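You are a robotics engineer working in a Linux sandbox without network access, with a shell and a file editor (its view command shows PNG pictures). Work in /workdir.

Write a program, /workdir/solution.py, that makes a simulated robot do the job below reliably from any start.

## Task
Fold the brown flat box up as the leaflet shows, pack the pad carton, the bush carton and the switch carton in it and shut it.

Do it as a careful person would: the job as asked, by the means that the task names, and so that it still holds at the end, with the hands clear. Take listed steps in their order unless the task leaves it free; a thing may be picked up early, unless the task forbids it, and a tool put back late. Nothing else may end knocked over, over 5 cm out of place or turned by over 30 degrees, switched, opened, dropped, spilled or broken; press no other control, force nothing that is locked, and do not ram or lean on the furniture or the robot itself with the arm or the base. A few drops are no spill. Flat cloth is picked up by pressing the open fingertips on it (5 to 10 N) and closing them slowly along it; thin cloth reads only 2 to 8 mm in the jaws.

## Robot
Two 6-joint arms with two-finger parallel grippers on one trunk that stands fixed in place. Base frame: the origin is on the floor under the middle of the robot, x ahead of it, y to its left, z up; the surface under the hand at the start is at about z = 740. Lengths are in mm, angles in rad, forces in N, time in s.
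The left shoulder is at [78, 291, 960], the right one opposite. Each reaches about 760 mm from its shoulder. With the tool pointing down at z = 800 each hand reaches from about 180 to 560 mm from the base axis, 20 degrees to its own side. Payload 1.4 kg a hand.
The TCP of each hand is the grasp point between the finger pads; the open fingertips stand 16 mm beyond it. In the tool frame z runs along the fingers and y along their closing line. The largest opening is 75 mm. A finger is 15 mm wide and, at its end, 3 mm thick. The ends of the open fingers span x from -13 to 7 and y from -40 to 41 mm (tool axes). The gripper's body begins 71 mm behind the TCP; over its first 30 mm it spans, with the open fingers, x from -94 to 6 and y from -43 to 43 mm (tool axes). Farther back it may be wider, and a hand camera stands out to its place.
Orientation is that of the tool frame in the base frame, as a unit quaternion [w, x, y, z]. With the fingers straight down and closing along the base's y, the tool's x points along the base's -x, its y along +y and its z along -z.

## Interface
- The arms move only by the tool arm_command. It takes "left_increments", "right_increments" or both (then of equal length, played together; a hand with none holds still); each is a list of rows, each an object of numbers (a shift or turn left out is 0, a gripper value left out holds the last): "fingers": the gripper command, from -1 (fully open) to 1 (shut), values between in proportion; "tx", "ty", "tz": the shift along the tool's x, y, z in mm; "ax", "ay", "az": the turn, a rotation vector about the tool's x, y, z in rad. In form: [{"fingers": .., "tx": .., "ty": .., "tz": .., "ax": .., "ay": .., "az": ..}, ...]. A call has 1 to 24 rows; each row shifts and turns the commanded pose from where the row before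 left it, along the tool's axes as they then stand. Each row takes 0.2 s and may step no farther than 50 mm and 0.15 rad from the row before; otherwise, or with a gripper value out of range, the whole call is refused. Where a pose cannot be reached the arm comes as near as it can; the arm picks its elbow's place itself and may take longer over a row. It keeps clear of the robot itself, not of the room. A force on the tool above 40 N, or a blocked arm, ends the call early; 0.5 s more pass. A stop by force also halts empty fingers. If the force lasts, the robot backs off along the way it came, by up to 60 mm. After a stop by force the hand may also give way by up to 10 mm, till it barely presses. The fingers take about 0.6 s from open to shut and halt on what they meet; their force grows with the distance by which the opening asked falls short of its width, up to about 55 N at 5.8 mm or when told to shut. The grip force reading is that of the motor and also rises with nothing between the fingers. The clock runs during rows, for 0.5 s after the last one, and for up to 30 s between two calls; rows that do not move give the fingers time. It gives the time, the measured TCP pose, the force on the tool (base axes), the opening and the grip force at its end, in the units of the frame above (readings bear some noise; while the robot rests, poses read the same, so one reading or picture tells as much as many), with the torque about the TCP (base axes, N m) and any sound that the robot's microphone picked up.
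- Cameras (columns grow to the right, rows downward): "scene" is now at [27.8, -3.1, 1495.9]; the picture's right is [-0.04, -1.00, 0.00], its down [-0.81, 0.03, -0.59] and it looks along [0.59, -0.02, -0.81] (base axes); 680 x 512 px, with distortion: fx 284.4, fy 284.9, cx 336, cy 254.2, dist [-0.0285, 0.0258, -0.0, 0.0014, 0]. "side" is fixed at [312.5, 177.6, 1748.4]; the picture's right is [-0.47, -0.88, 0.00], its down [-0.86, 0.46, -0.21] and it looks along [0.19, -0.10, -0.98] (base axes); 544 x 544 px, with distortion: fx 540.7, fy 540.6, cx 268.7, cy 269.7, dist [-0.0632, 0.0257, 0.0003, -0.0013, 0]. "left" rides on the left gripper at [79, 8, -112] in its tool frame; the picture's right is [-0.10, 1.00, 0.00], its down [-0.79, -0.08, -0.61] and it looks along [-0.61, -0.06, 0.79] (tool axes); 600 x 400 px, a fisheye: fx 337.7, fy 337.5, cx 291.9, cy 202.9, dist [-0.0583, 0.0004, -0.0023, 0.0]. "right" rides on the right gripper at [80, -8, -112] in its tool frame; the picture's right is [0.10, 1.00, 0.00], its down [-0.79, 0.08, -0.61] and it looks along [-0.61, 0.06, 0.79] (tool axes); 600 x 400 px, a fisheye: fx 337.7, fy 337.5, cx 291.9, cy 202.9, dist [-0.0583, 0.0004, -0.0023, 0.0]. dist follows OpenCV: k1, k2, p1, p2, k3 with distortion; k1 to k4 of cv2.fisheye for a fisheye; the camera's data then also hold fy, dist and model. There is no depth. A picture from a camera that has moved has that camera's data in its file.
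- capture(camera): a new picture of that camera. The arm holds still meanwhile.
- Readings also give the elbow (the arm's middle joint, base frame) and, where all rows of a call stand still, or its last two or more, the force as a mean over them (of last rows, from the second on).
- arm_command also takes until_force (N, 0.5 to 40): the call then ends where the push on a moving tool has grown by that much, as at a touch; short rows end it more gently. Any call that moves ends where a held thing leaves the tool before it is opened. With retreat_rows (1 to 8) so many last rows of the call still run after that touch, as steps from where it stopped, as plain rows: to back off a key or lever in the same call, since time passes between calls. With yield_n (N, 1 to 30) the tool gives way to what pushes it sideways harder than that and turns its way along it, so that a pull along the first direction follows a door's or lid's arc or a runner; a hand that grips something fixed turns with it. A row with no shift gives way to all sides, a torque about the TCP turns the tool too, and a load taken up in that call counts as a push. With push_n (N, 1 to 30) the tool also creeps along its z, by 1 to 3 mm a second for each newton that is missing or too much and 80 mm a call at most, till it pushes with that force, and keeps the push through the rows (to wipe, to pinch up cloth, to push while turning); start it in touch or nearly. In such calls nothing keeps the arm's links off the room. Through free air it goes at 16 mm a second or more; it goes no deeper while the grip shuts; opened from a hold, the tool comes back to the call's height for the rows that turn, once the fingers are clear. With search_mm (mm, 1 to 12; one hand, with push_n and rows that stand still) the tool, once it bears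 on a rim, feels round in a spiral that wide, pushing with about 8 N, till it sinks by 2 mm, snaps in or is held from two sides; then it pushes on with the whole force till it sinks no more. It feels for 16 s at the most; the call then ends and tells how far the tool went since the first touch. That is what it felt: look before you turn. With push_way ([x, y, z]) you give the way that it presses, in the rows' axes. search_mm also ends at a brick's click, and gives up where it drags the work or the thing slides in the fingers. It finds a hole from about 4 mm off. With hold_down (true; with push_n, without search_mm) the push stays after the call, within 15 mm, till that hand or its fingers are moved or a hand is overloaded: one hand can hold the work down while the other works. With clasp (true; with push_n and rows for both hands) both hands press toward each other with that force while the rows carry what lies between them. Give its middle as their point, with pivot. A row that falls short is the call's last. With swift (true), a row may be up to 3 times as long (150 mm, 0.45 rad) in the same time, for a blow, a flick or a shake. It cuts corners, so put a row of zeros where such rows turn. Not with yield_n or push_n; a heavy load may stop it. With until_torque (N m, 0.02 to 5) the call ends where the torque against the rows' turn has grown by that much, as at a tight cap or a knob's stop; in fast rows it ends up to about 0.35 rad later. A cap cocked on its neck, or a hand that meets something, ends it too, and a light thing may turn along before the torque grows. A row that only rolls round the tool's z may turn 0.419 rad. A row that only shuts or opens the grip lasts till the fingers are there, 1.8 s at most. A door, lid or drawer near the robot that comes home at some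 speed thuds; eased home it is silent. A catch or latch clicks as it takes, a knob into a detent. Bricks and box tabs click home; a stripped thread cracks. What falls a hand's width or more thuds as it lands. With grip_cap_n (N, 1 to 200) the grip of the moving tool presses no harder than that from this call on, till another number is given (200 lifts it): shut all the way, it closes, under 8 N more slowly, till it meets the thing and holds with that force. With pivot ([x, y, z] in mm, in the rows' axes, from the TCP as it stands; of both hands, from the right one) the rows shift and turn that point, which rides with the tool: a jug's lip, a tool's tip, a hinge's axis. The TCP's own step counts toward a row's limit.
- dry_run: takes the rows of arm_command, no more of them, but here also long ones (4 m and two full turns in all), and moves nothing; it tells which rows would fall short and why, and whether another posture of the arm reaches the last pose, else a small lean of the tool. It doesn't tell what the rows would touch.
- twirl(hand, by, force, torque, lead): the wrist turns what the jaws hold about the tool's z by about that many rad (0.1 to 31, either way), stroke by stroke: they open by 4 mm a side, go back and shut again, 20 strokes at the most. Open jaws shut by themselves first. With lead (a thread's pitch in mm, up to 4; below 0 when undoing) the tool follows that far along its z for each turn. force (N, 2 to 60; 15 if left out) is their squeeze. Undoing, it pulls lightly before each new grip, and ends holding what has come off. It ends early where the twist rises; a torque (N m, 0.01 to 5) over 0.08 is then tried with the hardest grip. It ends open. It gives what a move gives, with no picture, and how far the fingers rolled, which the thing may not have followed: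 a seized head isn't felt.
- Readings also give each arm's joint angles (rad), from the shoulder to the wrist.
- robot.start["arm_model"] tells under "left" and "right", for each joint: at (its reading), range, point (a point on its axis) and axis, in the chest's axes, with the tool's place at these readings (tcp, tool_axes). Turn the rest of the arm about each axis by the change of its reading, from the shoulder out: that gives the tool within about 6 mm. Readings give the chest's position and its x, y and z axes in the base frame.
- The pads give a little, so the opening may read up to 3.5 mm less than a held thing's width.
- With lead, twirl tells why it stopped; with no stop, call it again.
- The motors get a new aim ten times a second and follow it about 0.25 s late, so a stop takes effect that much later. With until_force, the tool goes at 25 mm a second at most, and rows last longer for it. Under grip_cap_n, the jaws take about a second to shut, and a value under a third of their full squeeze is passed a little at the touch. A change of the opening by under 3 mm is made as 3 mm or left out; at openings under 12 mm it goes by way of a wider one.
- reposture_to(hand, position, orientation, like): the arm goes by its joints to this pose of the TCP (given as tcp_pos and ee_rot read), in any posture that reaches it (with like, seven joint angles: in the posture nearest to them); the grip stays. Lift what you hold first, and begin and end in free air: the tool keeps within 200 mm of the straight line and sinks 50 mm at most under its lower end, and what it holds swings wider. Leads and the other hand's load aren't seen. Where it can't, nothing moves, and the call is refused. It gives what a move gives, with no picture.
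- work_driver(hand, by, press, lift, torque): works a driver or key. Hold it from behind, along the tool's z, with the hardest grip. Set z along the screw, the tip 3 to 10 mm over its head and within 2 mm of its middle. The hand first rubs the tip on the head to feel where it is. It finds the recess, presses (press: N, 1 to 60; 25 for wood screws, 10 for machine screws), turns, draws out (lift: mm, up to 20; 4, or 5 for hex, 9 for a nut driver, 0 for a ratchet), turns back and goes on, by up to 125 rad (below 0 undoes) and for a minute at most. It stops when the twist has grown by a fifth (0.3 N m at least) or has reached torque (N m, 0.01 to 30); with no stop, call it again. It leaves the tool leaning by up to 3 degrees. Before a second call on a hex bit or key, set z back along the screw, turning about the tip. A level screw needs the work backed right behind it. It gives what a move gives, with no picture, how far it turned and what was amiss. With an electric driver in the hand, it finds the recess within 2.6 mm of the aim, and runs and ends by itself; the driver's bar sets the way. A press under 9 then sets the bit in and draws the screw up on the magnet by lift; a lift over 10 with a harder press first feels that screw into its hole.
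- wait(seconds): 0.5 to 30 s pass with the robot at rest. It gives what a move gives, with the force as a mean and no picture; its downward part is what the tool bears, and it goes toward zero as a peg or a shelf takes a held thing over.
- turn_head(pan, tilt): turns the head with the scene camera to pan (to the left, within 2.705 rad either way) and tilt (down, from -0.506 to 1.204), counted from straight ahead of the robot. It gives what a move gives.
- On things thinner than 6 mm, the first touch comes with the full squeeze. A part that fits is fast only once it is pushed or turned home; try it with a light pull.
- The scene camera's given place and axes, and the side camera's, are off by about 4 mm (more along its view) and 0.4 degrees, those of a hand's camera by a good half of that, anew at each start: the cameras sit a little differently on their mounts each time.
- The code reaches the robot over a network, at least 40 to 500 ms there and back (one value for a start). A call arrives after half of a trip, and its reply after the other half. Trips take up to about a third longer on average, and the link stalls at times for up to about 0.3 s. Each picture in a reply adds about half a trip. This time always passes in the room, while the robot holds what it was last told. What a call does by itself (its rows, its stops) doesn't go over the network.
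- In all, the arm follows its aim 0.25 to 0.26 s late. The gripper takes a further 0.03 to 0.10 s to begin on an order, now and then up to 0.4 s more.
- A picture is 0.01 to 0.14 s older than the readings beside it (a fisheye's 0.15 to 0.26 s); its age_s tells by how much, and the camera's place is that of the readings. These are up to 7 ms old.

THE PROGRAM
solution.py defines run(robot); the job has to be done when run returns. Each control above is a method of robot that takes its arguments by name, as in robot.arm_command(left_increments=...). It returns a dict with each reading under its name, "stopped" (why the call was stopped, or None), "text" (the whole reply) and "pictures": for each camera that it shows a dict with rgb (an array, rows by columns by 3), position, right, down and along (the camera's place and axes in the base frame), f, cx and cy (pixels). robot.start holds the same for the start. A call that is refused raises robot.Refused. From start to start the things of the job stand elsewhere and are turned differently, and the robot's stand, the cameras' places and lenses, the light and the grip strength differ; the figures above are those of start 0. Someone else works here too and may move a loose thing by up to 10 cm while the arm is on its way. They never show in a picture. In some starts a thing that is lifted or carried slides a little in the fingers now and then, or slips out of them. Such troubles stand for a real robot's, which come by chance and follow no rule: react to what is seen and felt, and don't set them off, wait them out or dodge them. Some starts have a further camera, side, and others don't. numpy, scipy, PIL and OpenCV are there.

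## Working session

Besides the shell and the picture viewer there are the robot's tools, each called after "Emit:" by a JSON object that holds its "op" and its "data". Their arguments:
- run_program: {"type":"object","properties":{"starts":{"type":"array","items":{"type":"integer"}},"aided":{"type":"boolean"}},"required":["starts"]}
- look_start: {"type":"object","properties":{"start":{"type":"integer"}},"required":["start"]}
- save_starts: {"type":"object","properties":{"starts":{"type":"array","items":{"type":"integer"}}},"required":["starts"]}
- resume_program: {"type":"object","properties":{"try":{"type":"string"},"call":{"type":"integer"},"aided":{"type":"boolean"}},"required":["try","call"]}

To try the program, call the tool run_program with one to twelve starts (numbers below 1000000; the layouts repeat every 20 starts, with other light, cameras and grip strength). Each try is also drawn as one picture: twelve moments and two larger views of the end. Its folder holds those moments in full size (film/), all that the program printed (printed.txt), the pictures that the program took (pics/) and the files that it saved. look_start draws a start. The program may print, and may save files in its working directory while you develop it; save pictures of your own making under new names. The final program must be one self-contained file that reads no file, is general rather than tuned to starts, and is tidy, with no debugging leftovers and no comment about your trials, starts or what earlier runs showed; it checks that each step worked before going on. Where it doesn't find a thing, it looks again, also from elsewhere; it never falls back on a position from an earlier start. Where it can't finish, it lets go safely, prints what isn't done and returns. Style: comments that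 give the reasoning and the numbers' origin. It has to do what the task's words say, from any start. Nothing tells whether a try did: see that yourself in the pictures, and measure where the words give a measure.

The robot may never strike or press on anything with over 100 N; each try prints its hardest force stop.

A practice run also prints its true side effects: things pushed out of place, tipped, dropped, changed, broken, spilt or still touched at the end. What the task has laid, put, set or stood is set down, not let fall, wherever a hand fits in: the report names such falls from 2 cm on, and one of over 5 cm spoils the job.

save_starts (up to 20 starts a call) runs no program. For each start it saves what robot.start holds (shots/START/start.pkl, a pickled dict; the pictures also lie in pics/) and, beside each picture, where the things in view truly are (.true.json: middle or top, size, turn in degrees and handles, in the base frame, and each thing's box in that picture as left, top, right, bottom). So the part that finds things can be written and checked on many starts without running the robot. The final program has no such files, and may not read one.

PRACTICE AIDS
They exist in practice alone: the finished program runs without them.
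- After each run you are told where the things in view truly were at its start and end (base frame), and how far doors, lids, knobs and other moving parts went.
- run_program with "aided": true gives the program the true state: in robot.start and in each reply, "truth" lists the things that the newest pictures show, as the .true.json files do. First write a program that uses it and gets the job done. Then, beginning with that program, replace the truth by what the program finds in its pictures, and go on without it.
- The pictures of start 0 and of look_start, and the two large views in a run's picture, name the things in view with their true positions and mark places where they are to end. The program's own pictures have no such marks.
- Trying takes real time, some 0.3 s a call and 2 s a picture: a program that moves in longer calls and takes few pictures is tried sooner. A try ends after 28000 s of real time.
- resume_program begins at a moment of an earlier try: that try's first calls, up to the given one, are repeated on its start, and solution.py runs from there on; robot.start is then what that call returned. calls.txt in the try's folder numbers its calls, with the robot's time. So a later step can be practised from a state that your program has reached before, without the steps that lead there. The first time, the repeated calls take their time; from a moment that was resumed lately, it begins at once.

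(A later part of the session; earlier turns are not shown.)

```bash
cd /workdir && ls && ls dev src && cat dev/s3.py && cat dev/x22.py
```

```text
dev
log.txt
pics
runs
shots
solution.py
src
start0
tab.py
tab2.py
dev:
base.py
bot.py
bot2.py
bound.pkl
bound2.pkl
cal4.pkl
camlib.py
chk.sh
e1.py
e10.py
e11.py
e12.py
e2.py
e3.py
e4.py
e5.py
e6.py
e7.py
e8.py
e9.py
errm.py
errm2.py
fake.py
fit0.py
fitc.py
fitc2.py
geo.py
grip.py
h.py
kin.py
last.sh
lib.py
mkcal.py
mont.py
o.py
off.py
ortho.py
plot.py
rect.py
s1.py
s2.py
s3.py
sh.py
spheres.pkl
stiff.py
t.py
x1.py
x10.py
x11.py
x12.py
x13.py
x14.py
x15.py
x16.py
x17.py
x18.py
x19.py
x2.py
x20.py
x21.py
x22.py
x3.py
x4.py
x5.py
x6.py
x7.py
x8.py
x9.py

src:
a_head.py
b_camera.py
c_box.py
d_belief.py
e_arm.py
f_find.py
g_cell.py
exec(open('/workdir/dev/s2.py').read())
def P(c,name,x,y,z=0): t,R=c.belief.shape().frames[name]; return t+R@vec(x,y,z)
def truebox(c):
    if ON:
        c.look(); sync(c,*CREASES); LOG(c.look()[1],bel(c),c.robot.say())
def grip_front(c,a,x=0):
    sh=c.belief.shape(); axes=hand_axes(-UP,vec(-1,0,0)*abs(sh.axes[0,0])+vec(0,-1,0)*sh.axes[1,0]*np.sign(sh.axes[0,0])); at=W(c,x,-67.9,24)
    c.go(a,Step(at+UP*80,axes,opening=40,speed=230),Step(at,axes,speed=80)); c.go(a,Step(at,axes,opening=0),Step(at,axes),Step(at,axes),grip_cap_n=25)
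    return at,axes
def raise_back(c,L,R,h,top=100):
    at,axes=h; f=Fold(c,0,71.5,(0,1),.5); cam=vec(-1,0,0); Rr=226.5
    piv=W(c,0,-73,0); Q=rot(f.M[:,1]*-6*DEG)
    c.go(L,Step(piv+Q@(at-piv)+UP*8,Q@axes,speed=40)); LOG('lifted',c.robot.say(),flap(c))
    def S(u,z,lean,Fu=0,Fz=0,speed=150): return Step(f.hinge+u*f.out+z*UP,f.axes(lean,cam),TIP,0,Fu*f.out+Fz*UP,speed)
    c.go(R,S(Rr+20,70,30,speed=230),S(Rr+20,8,30),S(Rr-12,8,30,speed=60)); LOG('under',c.robot.say(),R.where(),flap(c))
    def E(t,d=28,lean=30): return S(Rr*np.cos(t*DEG)-d*np.sin(lean*DEG)+6,Rr*np.sin(t*DEG)-d*np.cos(lean*DEG),lean,-.5*np.sin(t*DEG),.5*np.cos(t*DEG))
    c.go(R,E(9)); c.go(L,Step(at,axes,speed=30),Step(at,axes,force=-UP*8,speed=60)); LOG('down',c.robot.say(),R.where(),flap(c))
    for ts in((15,25,35),(45,55,65),(75,85,top)):
        c.go(R,*[E(t) for t in ts]); LOG(ts,c.robot.say(),R.where(),flap(c))
        if ON and c.robot.angles()['back']<5: raise SystemExit
    c.go(R,*[E(t) for t in(85,70,55,42)],S(Rr*.74+40,Rr*.67,30)); LOG('rest',c.robot.say())
    c.belief.expect('back',50,5); c.belief.expect('lid',3,3)
def turn(c,a,key,root,u,v,r,top,log=True,pitches=(0,15,-15)):
    t_,R_=c.belief.shape().frames[PANELS[key][0]]; h=t_+R_@vec(*root,0); u,v,w=R_@vec(*u,0),R_@vec(*v,0),R_[:,2]
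    d=lambda t:u*np.cos(t*DEG)+w*np.sin(t*DEG)
    t0=c.belief.angle(key); cands=[]; A=lambda t,s,p:hand_axes(-v,s*d(t))@rot(vec(0,p*DEG,0))
    for s in(1,-1):
        for p in pitches:
            ts=None
            for t in range(top,int(t0)-10,-8):
                if reach_margin(a,h+r*d(t),A(t,s,p))<.14: break
                ts=t
            if ts is not None: cands.append((max(ts,t0,0)+abs(p-pitches[0])*.2,ts,s,p))
    _,ts,s,p=min(cands); ts=max(ts,t0)
    def S(t,op,z=0,ta=None,**k): return Step(h+r*d(t)+v*z,A(t if ta is None else ta,s,p),TIP,op,**k)
    def go(n,*sts,**k):
        c.go(a,*sts,**k)
        if log: e=a.where()-sts[-1].at; LOG('  ',n,vec(e@u,e@w,e@v),'op %.1f'%a.opening,'F',vec(a.felt@u,a.felt@w,a.felt@v),c.robot.say())
    LOG('  turn',key,'from %.0f'%t0,'grip at',ts,s,p)
    tm=(t0+ts)/2; op=min(75,40+(ts-t0)*.7)
    up=S(tm,op,70,ts,speed=230); up.axes=eased(a,up.at,up.axes)
    c.go(a,up,S(tm,op,0,ts,speed=80),S(ts,min(op,30),speed=40),S(ts,16),S(ts,16)); go('grip',S(ts,0),S(ts,0),S(ts,0))
    go('top',*[S(t,0,speed=100) for t in np.linspace(ts,top,14)[1:]])
    rest=.585*(top-17)
    up=S(rest,30,70,speed=230); up.axes=eased(a,up.at,up.axes)
    go('back',*[S(t,0,speed=100) for t in np.linspace(top,rest,6)[1:]],S(rest,30),S(rest,30),S(rest,30,30,speed=100),up)
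    c.belief.expect(key,rest,4)
def wing(c,a,sx,top=155): turn(c,a,('wing',sx),(97*sx,220),(sx,0),(0,1),31,top)
def carry(c,a,h,goal,press=8):
    at,axes=h; m=c.belief.mean; o0=vec(m[0],m[1],TABLE); Q=rot(UP*wrap(goal[2]-m[2])); at2=vec(goal[0],goal[1],TABLE)+Q@(at-o0)
    c.go(a,Step(at,axes,speed=60),Step(at+UP*8,axes,speed=60),Step(at2+UP*8,Q@axes,speed=100),Step(at2,Q@axes,speed=30),Step(at2,Q@axes,force=-UP*press,speed=60))
    m[:3]=goal; c.belief.shaken(4,2); return at2,Q@axes
def flap(c):
    if ON: c.picture('scene'); return c.robot.T['brown flat box lid flap']['centre']
exec(open('/workdir/dev/s3.py').read())
def body(c):
    L,R=c.arms; truebox(c)
    h=grip_front(c,L); raise_back(c,L,R,h); park(c,R); c.h=carry(c,L,h,vec(410,80,150*DEG))
    if ON: truebox(c); checkpoint(c,'back')
    for sx in(1,-1): wing(c,R,sx)
    if ON: park(c,R); truebox(c); checkpoint(c,'wings')
FROM='069_start13/front'
def run(robot):
    c=restore(Spy(robot),FROM); guarded(body,c)
```

```bash
cd /workdir && wc -l src/* && cat src/a_head.py src/b_camera.py src/c_box.py
```

```text
   49 src/a_head.py
   66 src/b_camera.py
  165 src/c_box.py
  102 src/d_belief.py
  197 src/e_arm.py
   38 src/f_find.py
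   73 src/g_cell.py
  690 total
"""Folds the flat service kit box, packs the three cartons and shuts the lid."""
import re
from dataclasses import dataclass

import cv2
import numpy as np
from scipy.ndimage import map_coordinates
from scipy.spatial.transform import Rotation

DEG = np.pi / 180
UP = np.array([0.0, 0.0, 1.0])
ZERO = np.zeros(3)
TABLE = 740.0  # height of the bench top, from the task; the arms' calibration takes up the rest


class Trouble(Exception):
    """A step went wrong in a way that looking again and retrying may mend."""


def vec(*values):
    return np.array(values, float)


def unit(v):
    return v / np.linalg.norm(v)


def rot(v):
    """The rotation matrix of a rotation vector."""
    return cv2.Rodrigues(np.asarray(v, float))[0]


def rotvec(matrix):
    return Rotation.from_matrix(matrix).as_rotvec()


def skew(v):
    return np.array([[0, -v[2], v[1]], [v[2], 0, -v[0]], [-v[1], v[0], 0]])


def nearest_rotation(matrix):
    u, _, v = np.linalg.svd(matrix)
    return u @ v


def wrap(angle):
    return (angle + np.pi) % (2 * np.pi) - np.pi


# ---------------------------------------------------------------- pictures

class Picture:
    """One picture with its lens and its camera's place."""

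    def __init__(self, data):
        self.rgb = np.asarray(data["rgb"])
        self.position = vec(*data["position"])
        self.axes = nearest_rotation(np.array([data["right"], data["down"], data["along"]], float).T)
        self.focal = vec(data["f"], data.get("fy", data["f"]))
        self.centre = vec(data["cx"], data["cy"])
        self.dist = vec(*data.get("dist", [0] * 5))
        self.fisheye = data.get("model") == "fisheye"
        colour = cv2.GaussianBlur(self.rgb.astype("f4"), (0, 0), 0.8)
        self.light = colour.mean(-1)
        # Red minus blue over the sum: about 0.17 higher on card than on the bench, in light or shade.
        self.brown = (colour[..., 0] - colour[..., 2]) / (colour.sum(-1) + 10)
        # The black hands hide things. Dark lines under 5 px are only the card's own cut edges.
        dark = (self.light < 0.45 * np.percentile(self.light, 85)).astype("u1")
        dark = cv2.morphologyEx(dark, cv2.MORPH_OPEN, np.ones((5, 5)))
        self.hidden = cv2.dilate(dark, np.ones((7, 7)))

    def project(self, points):
        x, y, z = np.moveaxis((points - self.position) @ self.axes, -1, 0)
        k = self.dist
        if self.fisheye:
            r = np.hypot(x, y) + 1e-9
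            t = np.minimum(np.arctan2(r, z), 1.5)
            gain = t * np.polyval([k[3], k[2], k[1], k[0], 1], t * t) / r
            u, v = x * gain, y * gain
        else:
            z = np.maximum(z, 0.4 * np.hypot(x, y) + 1e-9)
            x, y = x / z, y / z
            r2 = x * x + y * y
            gain = np.polyval([k[4], k[1], k[0], 1], r2)
            u = x * gain + 2 * k[2] * x * y + k[3] * (r2 + 2 * x * x)
            v = y * gain + 2 * k[3] * x * y + k[2] * (r2 + 2 * y * y)
        return np.stack([u, v], -1) * self.focal + self.centre

    @staticmethod
    def sample(image, pixels, outside=np.nan, order=1):
        return map_coordinates(image, [pixels[..., 1], pixels[..., 0]], order=order, cval=outside)

    def shows(self, pixels):
        return self.sample(self.hidden, pixels, 1, 0) == 0

    def from_above(self, corner, shape, step, height):
        """The picture laid onto a level plane: row i, column j is corner + step * (i, j)."""
        i, j = np.indices(shape)
        points = np.stack([corner[0] + step * i, corner[1] + step * j, np.full(shape, height)], -1)
        pixels = self.project(points).astype("f4")
        return cv2.remap(self.rgb, pixels, None, cv2.INTER_LINEAR).astype("f4")



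    def finger_end(self, near):
        """The pixel of a black finger's end, which points up in its hand's pictures, or None."""
        corner = np.round(near).astype(int) - 18
        patch = self.light[corner[1]:corner[1] + 40, corner[0]:corner[0] + 37]
        patch = cv2.resize(patch, None, fx=4, fy=4, interpolation=cv2.INTER_CUBIC)
        finger, behind = np.percentile(patch[-20:], 10), np.median(patch[:40])
        _, labels = cv2.connectedComponents((patch < (finger + behind) / 2).astype("u1"))
        rows, columns = np.nonzero(labels == labels[-1, patch[-1].argmin()])
        if behind < 1.6 * finger or rows.min() < 4 or np.ptp(columns[rows < rows.min() + 16]) > 48:
            return None
        return corner + (vec(columns[rows < rows.min() + 8].mean(), rows.min()) - 1.5) / 4
# ---------------------------------------------------------------- the box

def both_halves(half):
    return half + [(-x, y) for x, y in half[::-1]]


def box_panels():
    """name: (parent, a point on the crease, the crease's axis, outline, all as the blank lies flat).

    Box axes: origin under the middle of the base, y toward the lid, z up. The sizes are the
    blank's, measured in rectified pictures. A positive turn about the axis folds a panel inward.
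    """
    panels = {
        "base": (None, None, None, both_halves([(101.5, -71.5), (101.5, 71.5)])),
        "front": ("base", (0, -71.5), (-1, 0), both_halves([(101.5, -122.5), (101.5, -71.5)])),
        "top": ("front", (0, -122.5), (-1, 0), both_halves([(99, -129.8), (99, -122.5)])),
        "inner": ("top", (0, -129.8), (-1, 0), both_halves([(95, -177.5), (98.5, -129.8)])),
        "back": ("base", (0, 71.5), (1, 0), both_halves([(100.5, 71.5), (100.5, 122.5)])),
        "lid": ("back", (0, 122.5), (1, 0), both_halves([(97, 122.5), (97, 255.5)])),
        "flap": ("lid", (0, 255.5), (1, 0), both_halves([(92, 255.5), (80, 298)])),
    }
    side = np.array([(101.5, -68), (152.4, -68), (152.4, 68), (101.5, 68)])
    ear = np.array([(103.5, 68), (150.5, 68), (150.5, 109), (140, 127), (103.5, 127)])
    wing = np.array([(97, 129), (107, 132), (116, 139), (126, 151), (140, 177), (140, 232), (97, 249)])
    for sx in (1, -1):
        panels["side", sx] = ("base", (101.5 * sx, 0), (0, -sx), side * (sx, 1))
        panels["wing", sx] = ("lid", (97 * sx, 0), (0, -sx), wing * (sx, 1))
        for sy in (1, -1):
            panels["ear", sx, sy] = (("side", sx), (0, 68 * sy), (sy, 0), ear * (sx, sy))
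    return panels


CARD = 3.0
PANELS = box_panels()
NAMES = list(PANELS)
CREASES = NAMES[1:]
TABS = [np.array([(38, -177.5), (42, -180), (70, -180), (74, -177.5)]) * (sx, 1) for sx in (1, -1)]


def lineage(name):
    return [] if name == "base" else [name] + lineage(PANELS[name][0])


def anticlockwise(outline):
    outline = np.array(outline, float)
    return outline if cv2.contourArea(outline.astype("f4"), True) > 0 else outline[::-1]


OUTLINES = [(name, anticlockwise(PANELS[name][3])) for name in NAMES]
OUTLINES += [("inner", anticlockwise(tab)) for tab in TABS]


def edge_samples(step=4.0):
    """Points along all outlines, with the way along the edge, the way out and the panel's number."""
    rows = []
    for name, outline in OUTLINES:
        for a, b in zip(outline, np.roll(outline, -1, 0)):
            length = np.linalg.norm(b - a)
            along = (b - a) / length
            for s in np.linspace(3, length - 3, int(length / step)) if length > 9 else []:
                rows.append([*(a + s * along), 0, *along, 0, along[1], -along[0], 0, NAMES.index(name)])
    rows = np.array(rows)
    return rows[:, :3], rows[:, 3:6], rows[:, 6:9], rows[:, 9].astype(int)


EDGE_AT, EDGE_ALONG, EDGE_OUT, EDGE_PANEL = edge_samples()
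MOVED_BY = np.array([[crease in lineage(name) for crease in CREASES] for name in NAMES])


class Shape:
    """The box at one place, with one set of crease angles."""

    def __init__(self, values):
        self.origin = vec(values[0], values[1], TABLE)
        self.axes = rot(UP * values[2])
        self.frames = {"base": (self.origin + UP * CARD / 2, self.axes)}
        self.hinges = []
        for name, angle in zip(CREASES, values[3:]):
            parent, point, axis, _ = PANELS[name]
            shift, axes = self.frames[parent]
            point, axis = vec(*point, 0), vec(*axis, 0)
            turn = rot(axis * angle)
            self.frames[name] = (shift + axes @ (point - turn @ point), axes @ turn)
            self.hinges.append((shift + axes @ point, axes @ axis))

    def edges(self):
        """The edge samples in the room: place on the card's middle plane, along, out, face normal."""
        shift = np.array([self.frames[name][0] for name in NAMES])[EDGE_PANEL]
        axes = np.array([self.frames[name][1] for name in NAMES])[EDGE_PANEL]
        at, along, out = (np.einsum("nij,nj->ni", axes, v) for v in (EDGE_AT, EDGE_ALONG, EDGE_OUT))
        return shift + at, along, out, axes[:, :, 2]

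    def covers(self, eye, points, margin=0.0):
        """For each point, the share of the way from the eye at which card is first met (or inf)."""
        first = np.full(len(points), np.inf)
        for name, outline in OUTLINES:
            shift, axes = self.frames[name]
            start, ways = (eye - shift) @ axes, (points - eye) @ axes
            sides = np.roll(outline, -1, 0) - outline
            normals = np.c_[sides[:, 1], -sides[:, 0]] / np.linalg.norm(sides, axis=1)[:, None]
            limits = np.r_[(normals * outline).sum(1) + margin, CARD / 2 + margin, CARD / 2 + margin]
            normals = np.vstack([np.c_[normals, np.zeros(len(normals))], UP, -UP])
            rate = ways @ normals.T + 1e-12
            share = (limits - normals @ start) / rate
            enter = np.where(rate < 0, share, 0).max(1)
            leave = np.where(rate > 0, share, np.inf).min(1)
            first = np.where(enter < leave, np.minimum(first, enter), first)
        return first

    def motion(self, points, panels, gradient):
        """How gradient . point changes with the box's place and its crease angles."""
        columns = [gradient[:, 0], gradient[:, 1], np.cross(points - self.origin, gradient)[:, 2]]
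        for k, (point, axis) in enumerate(self.hinges):
            columns.append(np.cross(points - point, gradient) @ axis * MOVED_BY[panels, k])
        return np.stack(columns, 1)


def image_normals(picture, points, along):
    pixels = picture.project(points)
    tangent = picture.project(points + along) - pixels
    length = np.linalg.norm(tangent, axis=1, keepdims=True) + 1e-9
    return pixels, tangent[:, ::-1] * (1, -1) / length


def pixel_gradient(picture, points, normals):
    """Pixels across the edge for each millimetre that its point moves."""
    pixels = picture.project(points)
    return np.stack([((picture.project(points + e) - pixels) * normals).sum(1) for e in np.eye(3)], 1)


def silhouette(shape, picture):
    """The edge samples where card should stand against something else, and the way out there."""
    at, along, out, face = shape.edges()
    across = np.cross(along, at - picture.position)
    across /= np.linalg.norm(across, axis=1, keepdims=True) + 1e-9
    found = []
    for sign in (1, -1):
        way = sign * across
        # Of the cut edge's two rims, the one farther out in the picture makes the outline.
        rim = at + face * np.sign((face * way).sum(1))[:, None] * CARD / 2
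        clear = (out * way).sum(1) > -0.15
        for gap in (0.8, 4.0):
            clear[clear] = np.isinf(shape.covers(picture.position, (rim + gap * way)[clear]))
        found.append((rim[clear], along[clear], way[clear], EDGE_PANEL[clear]))
    rim, along, way, panels = (np.concatenate(part) for part in zip(*found))
    pixels, normals = image_normals(picture, rim, along)
    normals *= np.sign(((picture.project(rim + way) - pixels) * normals).sum(1))[:, None]
    return rim, panels, pixels, normals


def find_edges(picture, pixels, normals, reach):
    """Searches across each expected edge for the step from card to bench. Gives found, offset."""
    offsets = np.arange(-reach.max() - 3, reach.max() + 3.1, 0.5)
    line = pixels[:, None] + normals[:, None] * offsets[None, :, None]
    brown = np.where(picture.shows(line), picture.sample(picture.brown, line), np.nan)
    step = np.nan_to_num(brown[:, :-6] - brown[:, 6:], nan=-1)
    offsets = offsets[3:-3]
    nearness = np.abs(offsets) / reach[:, None]
    best = np.where(nearness < 1, step * (1 - 0.3 * nearness), -1).argmax(1).clip(1, len(offsets) - 2)
    before, peak, after = (step[np.arange(len(best)), best + k] for k in (-1, 0, 1))
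    found = (peak > 0.04) & (before > 0) & (after > 0) & (peak >= np.maximum(before, after))
    fine = 0.25 * (before - after) / np.minimum(before - 2 * peak + after, -1e-6)
    return found, offsets[best] + fine.clip(-0.5, 0.5)
```

```bash
cd /workdir && cat src/d_belief.py src/e_arm.py src/f_find.py src/g_cell.py
```

```text
# ---------------------------------------------------------------- what is known

# The spread of each arm's errors before it has seen anything (the task gives some millimetres and
# 2 to 6 degrees in all): joint zeros, camera mount, sag per N m, the arm's foot, joint gains.
ARM_SPREAD = np.r_[[0.04] * 6, [3.5] * 3, [0.005] * 3, [0.02] * 4, [10] * 3, [0.05] * 3, [0.03] * 6]
HEAD_SPREAD = vec(5, 5, 8, 0.01, 0.01, 0.01)
# What these errors leave unexplained from one picture to the next (play in the gears).
PLAY = vec(0.8, 0.8, 0.8, 0.004, 0.004, 0.004)
BOX = slice(0, 3 + len(CREASES))
HEAD = slice(BOX.stop, BOX.stop + 6)
ARMS = {"left": slice(HEAD.stop, HEAD.stop + len(ARM_SPREAD))}
ARMS["right"] = slice(ARMS["left"].stop, ARMS["left"].stop + len(ARM_SPREAD))


class Belief:
    """A Kalman filter over the box's place and creases and the errors of the head and the arms.

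    The box is the one gauge that all cameras see, so each picture of it both finds the box and
    tells where the hand that took it truly is.
    """

    def __init__(self):
        spread = np.r_[10, 10, 0.05, [0.003] * len(CREASES), HEAD_SPREAD, ARM_SPREAD, ARM_SPREAD]
        self.mean = np.zeros(len(spread))
        self.cov = np.diag(spread ** 2)

    def shape(self):
        return Shape(self.mean[BOX])

    def angle(self, crease):
        return self.mean[3 + CREASES.index(crease)] / DEG

    def expect(self, crease, angle, spread):
        """After a fold: the crease should now stand at this angle, give or take spread (degrees)."""
        k = 3 + CREASES.index(crease)
        self.cov[k, :] = self.cov[:, k] = 0
        self.mean[k], self.cov[k, k] = angle * DEG, (spread * DEG) ** 2

    def shaken(self, shift, turn):
        """The box may have slid by about so many millimetres and degrees."""
        self.cov[:3, :3] += np.diag(vec(shift, shift, turn * DEG) ** 2)

    def measure(self, block, jacobian, values, spread):
        """Takes in that jacobian times a block of the state gives these values."""
        gain = self.cov[:, block] @ jacobian.T
        gain = gain @ np.linalg.inv(jacobian @ gain[block] + np.eye(len(values)) * spread ** 2)
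        self.mean = self.mean + gain @ (values - jacobian @ self.mean[block])
        self.cov = self.cov - gain @ jacobian @ self.cov[block]

    def observe(self, picture, block, errors, pivot):
        """Fits the box's outline in a picture and corrects the picture's camera.

        errors maps the state's block to the camera's shift and turn about pivot. Gives the
        number of outline samples that fit, and of those that should have been seen.
        """
        size = len(self.mean)
        to_camera = np.c_[np.zeros((6, size)), np.eye(6)]
        to_camera[:, block] = errors
        prior = np.r_[self.mean, np.zeros(6)]
        cov = np.diag(np.r_[np.zeros(size), PLAY ** 2])
        cov[:size, :size] = self.cov
        information = np.linalg.inv(cov)
        position, axes = picture.position, picture.axes

        def place_camera(state):
            error = to_camera @ state
            picture.position = pivot + error[:3] + rot(error[3:]) @ (position - pivot)
            picture.axes = rot(error[3:]) @ axes
            return pivot + error[:3]

        state, posterior = prior, information
        for limit in (45, 30, 18, 10, 6, 4, 3):
            centre, shape = place_camera(state), Shape(state[BOX])
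            points, panels, pixels, normals = silhouette(shape, picture)
            gradient = pixel_gradient(picture, points, normals)
            jacobian = -np.c_[gradient, np.cross(points - centre, gradient)] @ to_camera
            jacobian[:, BOX] = shape.motion(points, panels, gradient)
            seen = picture.shows(pixels) & picture.shows(pixels + 3 * normals)
            if seen.sum() < 10:
                break
            doubt = np.sqrt(((jacobian @ cov) * jacobian).sum(1))
            reach = np.minimum(3 * doubt + 3, limit)
            found, offset = find_edges(picture, pixels, normals, reach)
            jacobian, offset, width = jacobian[found], offset[found], np.maximum(reach[found] / 4, 1)
            change = np.zeros(len(state))
            for _ in range(4):
                # Neighbouring samples share their errors, so each counts as if 1.5 px or more off.
                weight = (1 + ((offset - jacobian @ change) / width) ** 2) ** -2 / (1.5 * width) ** 2
                posterior = information + jacobian.T @ (jacobian * weight[:, None])
                pull = jacobian.T @ (weight * offset) + information @ (prior - state)
                change = np.linalg.solve(posterior, pull)
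            state = state + change
        else:
            good = int((np.abs(offset - jacobian @ change) < 1.2).sum())
            if good >= max(15, 0.4 * seen.sum()):
                place_camera(state)
                self.mean, self.cov = state[:size], np.linalg.inv(posterior)[:size, :size]
                return good, int(seen.sum())
        place_camera(prior)
        return 0, int(seen.sum())


# ---------------------------------------------------------------- the arms

JOINTS = [0, 1, 3, 4, 5, 6]  # the third of the seven readings is not a joint of this arm
# From the force read against the lag behind the command: each joint's stiffness (N m a rad), and
# the lag that its friction leaves (rad).
STIFFNESS = vec(70, 75, 75, 10, 10, 10)
FRICTION_LAG = vec(4, 9, 9, 9, 5, 7) / 1000
FLEX = 0.1  # under load the links bend by a further tenth of the joints' lag, which no reading shows
MID_POSTURE = vec(0.7, 0.6, 1.6, 0.9, 1.57, 0)
TIP = vec(0, 0, 15)  # the end of the shut fingers, in the tool's axes
FINGER_ENDS = np.array([(6.4, 39, 14.6), (6.4, -39, 14.6)])  # the open ends as the camera sees them
ROW_TIME = 0.2


@dataclass
class Step:
    """Bring the tool's point to at, with these axes, this opening and this force on the work."""
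    at: np.ndarray
    axes: np.ndarray
    point: np.ndarray = None
    opening: float = None
    force: np.ndarray = None
    speed: float = 150.0


class Arm:
    """One arm: its kinematics, its true place, and the rows that take it along a path."""

    def __init__(self, start, name, belief):
        self.name, self.belief = name, belief
        self.side = 1 if name == "left" else -1
        model = start["arm_model"][name]
        chest, axes = vec(*start["chest position"]), np.array(start["chest axes"]).T
        self.zero, self.limits = np.array(model["at"])[JOINTS], np.array(model["range"])[JOINTS]
        self.points = np.array(model["point"])[JOINTS] @ axes.T + chest
        self.joint_axes = np.array([unit(axes @ model["axis"][j]) for j in JOINTS])
        self.tool = axes @ model["tcp"] + chest, nearest_rotation(axes @ np.array(model["tool_axes"]).T)
        self.foot = self.points[0]
        self.read(start)
        self.restart()

    def read(self, reply):
        self.joints = np.array(reply[self.name + "_joint angles"])[JOINTS]
        w, x, y, z = reply[self.name + "_ee_rot"]
        self.reading = vec(*reply[self.name + "_tcp_pos"]), Rotation.from_quat([x, y, z, w]).as_matrix()
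        self.opening = reply[self.name + "_opening"]
        self.felt = vec(*reply[self.name + "_ft_force"])

    def restart(self):
        """At the start and after a stop, the commanded pose is the measured one."""
        self.command, self.commanded_joints = self.reading, self.joints
        self.goal_joints = self.joints
        self.force, self.lead, self.heading = ZERO, np.zeros(6), np.zeros(6)

    def chain(self, joints):
        """The tool's place and axes, a point on each joint's axis, and the tool's Jacobian."""
        turn, shift, points, axes = np.eye(3), ZERO, [], []
        for point, axis, angle in zip(self.points, self.joint_axes, joints - self.zero):
            points.append(turn @ point + shift)
            axes.append(turn @ axis)
            local = rot(axis * angle)
            shift, turn = shift + turn @ (point - local @ point), turn @ local
        at, points, axes = turn @ self.tool[0] + shift, np.array(points), np.array(axes)
        return at, turn @ self.tool[1], points, np.vstack([np.cross(axes, at - points).T, axes.T])

    def solve(self, at, axes, joints=None):
        """Joints for a pose, and how far they stay from their limits (below 0: out of reach)."""
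        if joints is None:
            bearing = np.arctan2(at[1] - self.foot[1], at[0] - self.foot[0])
            joints = np.r_[bearing * self.joint_axes[0, 2], MID_POSTURE[1:]]
        scale = vec(1, 1, 1, 200, 200, 200)
        for _ in range(60):
            now, now_axes, _, jacobian = self.chain(joints)
            error = np.r_[at - now, cv2.Rodrigues(axes @ now_axes.T)[0].ravel()] * scale
            if np.abs(error).max() < 0.02:
                return joints, min((joints - self.limits[:, 0]).min(), (self.limits[:, 1] - joints).min())
            jacobian = jacobian * scale[:, None]
            change = np.linalg.solve(jacobian.T @ jacobian + 25 * np.eye(6), jacobian.T @ error)
            joints = joints + change * min(1, 0.4 / np.abs(change).max())
        return joints, -1.0

    def errors(self, joints, camera=False):
        """How the tool (or its camera) is shifted and turned by each error of ARM_SPREAD."""
        at, axes, points, jacobian = self.chain(joints)
        # Rough link masses (kg) are enough: the fitted sag of each joint scales its torque.
        loads = [(2, (points[1] + points[2]) / 2, 1.5), (3, (points[2] + points[3]) / 2, 1.0),
                 (4, points[4], 0.5), (5, points[5], 0.4), (6, at + axes @ (-35, 0, -100), 0.7)]
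        torque = np.zeros(6)
        for count, centre, mass in loads:
            moments = np.cross(centre - points[:count], -UP * 9.81 * mass / 1000)
            torque[:count] += (moments * jacobian[3:, :count].T).sum(1)
        foot = np.eye(6)
        foot[:3, 3:] = -skew(at - self.foot)
        return np.hstack([jacobian, np.kron(np.eye(2), axes) * camera, (jacobian * torque)[:, 1:5],
                          foot, jacobian * (joints - MID_POSTURE)])

    def error(self, joints):
        return self.errors(joints) @ self.belief.mean[ARMS[self.name]]

    def see_fingers(self, picture):
        """The open fingers' ends in the hand's own picture show how its camera sits on its mount."""
        at, axes = self.reading
        ends = at + FINGER_ENDS @ axes.T
        expected = picture.project(ends)
        found = [picture.finger_end(pixel) for pixel in expected]
        if self.opening > 74 and all(pixel is not None for pixel in found):
            points = ends.repeat(2, 0)
            gradient = pixel_gradient(picture, points, np.tile(np.eye(2), (2, 1)))
            mount = self.errors(self.joints, camera=True) - self.errors(self.joints)
            jacobian = -np.c_[gradient, np.cross(points - at, gradient)] @ mount
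            self.belief.measure(ARMS[self.name], jacobian, (found - expected).ravel(), 1.0)

    def pose(self):
        """Where the tool truly is."""
        error = self.error(self.joints) - FLEX * self.chain(self.joints)[3] @ self.lead
        return self.reading[0] + error[:3], rot(error[3:]) @ self.reading[1]

    def goal(self):
        """Where the tool should truly be by now."""
        (at, axes), error = self.chain(self.goal_joints)[:2], self.error(self.goal_joints)
        return at + error[:3], rot(error[3:]) @ axes

    def where(self, point=TIP):
        at, axes = self.pose()
        return at + axes @ point

    def give(self, way, point=TIP):
        """How many millimetres the tool's point gives along a way for each newton along it."""
        _, axes, _, jacobian = self.chain(self.joints)
        return ((np.r_[way, np.cross(axes @ point, way)] @ jacobian) ** 2 / STIFFNESS).sum() / 1000

    def joints_for(self, at, axes):
        """The joint readings at which the tool truly has this pose."""
        error = self.error(self.solve(at, axes, self.goal_joints)[0])
        joints, margin = self.solve(at - error[:3], rot(-error[3:]) @ axes, self.goal_joints)
        if margin < 0.01:
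            raise Trouble(f"the {self.name} arm cannot reach {at.round()}")
        return joints

    def rows_to(self, joints, opening):
        """Rows that take the command to these joints, within a row's 50 mm and 0.15 rad."""
        at, axes = self.chain(joints)[:2]
        count = 1 + int(max(np.linalg.norm(at - self.command[0]) / 47,
                            np.linalg.norm(rotvec(self.command[1].T @ axes)) / 0.14))
        rows = []
        for between in np.linspace(self.commanded_joints, joints, count + 1)[1:]:
            at, axes = self.chain(between)[:2]
            move = np.r_[self.command[1].T @ (at - self.command[0]), rotvec(self.command[1].T @ axes)]
            rows.append(dict(zip(("tx", "ty", "tz", "ax", "ay", "az"), move.tolist())))
            if opening is not None:
                rows[-1]["fingers"] = float(np.clip(1 - opening / 37.5, -1, 1))
            self.command = at, axes
        self.commanded_joints = joints
        return rows

    def plan(self, step):
        """Rows for one step. The command leads the path by what force and friction will bend."""
        self.step = step
        point = TIP if step.point is None else step.point
        force = ZERO if step.force is None else step.force
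        start, start_axes = self.goal()
        start, start_force = start + start_axes @ point, self.force
        turn = rotvec(start_axes.T @ step.axes)
        stride = step.speed * ROW_TIME
        count = max(1, np.linalg.norm(step.at - start) / stride, np.linalg.norm(turn) / 0.1,
                    np.linalg.norm(force - start_force) / max(2, stride / 4))
        rows = []
        for share in np.linspace(0, 1, int(np.ceil(count - 0.05)) + 1)[1:]:
            axes = start_axes @ rot(turn * share)
            joints = self.joints_for(start + (step.at - start) * share - axes @ point, axes)
            self.force = start_force + (force - start_force) * share
            wrench = np.r_[self.force, np.cross(axes @ point, self.force)] / 1000
            lead = self.chain(joints)[3].T @ wrench / STIFFNESS
            # Friction opposes a joint's motion, or the growing load on one that stands still.
            loading = np.where(np.abs(lead) > np.abs(self.lead), lead - self.lead, 0)
            moving = joints - self.goal_joints
            drive = np.where(np.abs(moving) > 0.002, moving, moving + loading)
            self.heading = np.clip(self.heading + drive / 0.002, -1, 1)
            self.goal_joints, self.lead = joints, lead
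            rows += self.rows_to(joints + (1 + FLEX) * lead + FRICTION_LAG * self.heading, step.opening)
        return rows


def hand_axes(along, camera):
    """Tool axes with the fingers pointing along one vector and the camera on the side of another."""
    z = unit(along)
    x = unit(camera - z * (z @ camera))
    return np.array([x, np.cross(z, x), z]).T


def easy_axes(arm, at, tilt=0.0, roll=0.0):
    """The hand tilted away from its arm's foot, and rolled so that its camera goes outward."""
    away = unit((at - arm.foot) * (1, 1, 0))
    camera = rot(-UP * arm.side * roll * DEG) @ -away
    return rot(np.cross(away, UP) * tilt * DEG) @ hand_axes(-UP, camera)


# ---------------------------------------------------------------- finding things on the bench

MAP_CORNER, MAP_STEP, MAP_SHAPE = (-40.0, -760.0), 4.0, (230, 380)


def bench_colour(view):
    """The bench fills most of the view from above, and is its brightest wide grey."""
    middle = view[60:150, 70:310].reshape(-1, 3)
    light = middle.mean(1)
    brown = (middle[:, 0] - middle[:, 2]) / (middle.sum(1) + 10)
    bright = light > 0.7 * np.percentile(light, 90)
    return np.median(middle[bright & (brown < np.percentile(brown[bright], 15) + 0.04)], 0)


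def find_blank(picture):
    """The flat blank's place and turn in the head's picture, and the share of it that matches."""
    view = picture.from_above(MAP_CORNER, MAP_SHAPE, MAP_STEP, TABLE + CARD)
    view /= bench_colour(view)
    light = view.mean(-1)
    brown = (view[..., 0] - view[..., 2]) / (view.sum(-1) + 0.05)
    card = (brown > 0.08) & (brown < 0.3) & (light > 0.55)
    evidence = card.astype("f4") - ((brown < 0.05) & (light > 0.7))
    evidence = np.pad(evidence, 80)
    best = (-np.inf, None)
    for yaw in np.arange(0, 360, 3) * DEG:
        mask = np.zeros((161, 161), "u1")
        for _, outline in OUTLINES:
            corners = outline @ rot(UP * yaw)[:2, :2].T / MAP_STEP + 80
            cv2.fillConvexPoly(mask, (corners[:, ::-1] * 16).round().astype("i4"), 1, shift=4)
        # Card counts for the place inside the outline, and against it in a band around.
        template = 2.0 * mask - cv2.dilate(mask, np.ones((9, 9)))
        score = cv2.matchTemplate(evidence, template.astype("f4"), cv2.TM_CCORR) / np.abs(template).sum()
        i, j = np.unravel_index(score.argmax(), score.shape)
        if score[i, j] > best[0]:
            best = (score[i, j], vec(MAP_CORNER[0] + MAP_STEP * i, MAP_CORNER[1] + MAP_STEP * j, yaw))
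    return best[1], best[0]




# ---------------------------------------------------------------- the robot as a whole

class Cell:
    """The robot's controls, with both arms and the belief kept up to date."""

    def __init__(self, robot):
        self.robot, self.belief = robot, Belief()
        self.left, self.right = (Arm(robot.start, name, self.belief) for name in ("left", "right"))
        self.arms = (self.left, self.right)
        self.heard = ""

    def other(self, arm):
        return self.right if arm is self.left else self.left

    def read(self, reply):
        for arm in self.arms:
            arm.read(reply)
        self.heard += reply["text"]

    def move(self, paths, tries=6, **options):
        """Takes each arm along its steps, two arms step for step together."""
        before = [dict(vars(arm)) for arm in paths]
        rows, ends = {arm: [] for arm in paths}, []
        try:
            for steps in zip(*paths.values()):
                for arm, step in zip(paths, steps):
                    rows[arm] += arm.plan(step)
                ends.append(max(map(len, rows.values())))
                for some in rows.values():
                    some += [{}] * (ends[-1] - len(some))
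        except Trouble:
            for arm, state in zip(paths, before):
                vars(arm).update(state)
            raise
        for first in range(0, ends[-1], 24):
            chunk = {arm.name + "_increments": rows[arm][first:first + 24] for arm in paths}
            reply = self.robot.arm_command(**chunk, **options)
            self.read(reply)
            if not reply["stopped"] and "out of reach" not in reply["text"]:
                continue
            pressing = {arm: [arm.step] for arm in self.arms if arm not in paths and arm.force.any()}
            for arm in self.arms:
                arm.restart()
            # Card that slides between the fingers passes for a thing lost: press on and carry on.
            row = re.search(r"row (\d+).*held thing left", reply["stopped"] or "")
            if not row or not tries:
                raise Trouble(reply["stopped"] or "out of reach")
            if pressing:
                self.move(pressing, tries - 1)
            done = np.searchsorted(ends, first + int(row[1]))
            return self.move({arm: steps[done:] for arm, steps in paths.items()}, tries - 1, **options)

    def go(self, arm, *steps, **options):
        self.move({arm: steps}, **options)

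    def pause(self, seconds=0.5):
        self.read(self.robot.wait(seconds=seconds))

    def picture(self, camera):
        return Picture(self.robot.capture(camera=camera)["pictures"][camera])

    def look(self, arm=None):
        """A picture from the head or a hand, fitted to the box. Gives it, corrected, and the fit."""
        if arm is None:
            picture = self.picture("scene")
            view = HEAD, np.kron(np.eye(2), picture.axes), picture.position
        else:
            picture = self.picture(arm.name)
            arm.see_fingers(picture)
            view = ARMS[arm.name], arm.errors(arm.joints, camera=True), arm.reading[0]
        return picture, self.belief.observe(picture, *view)
```

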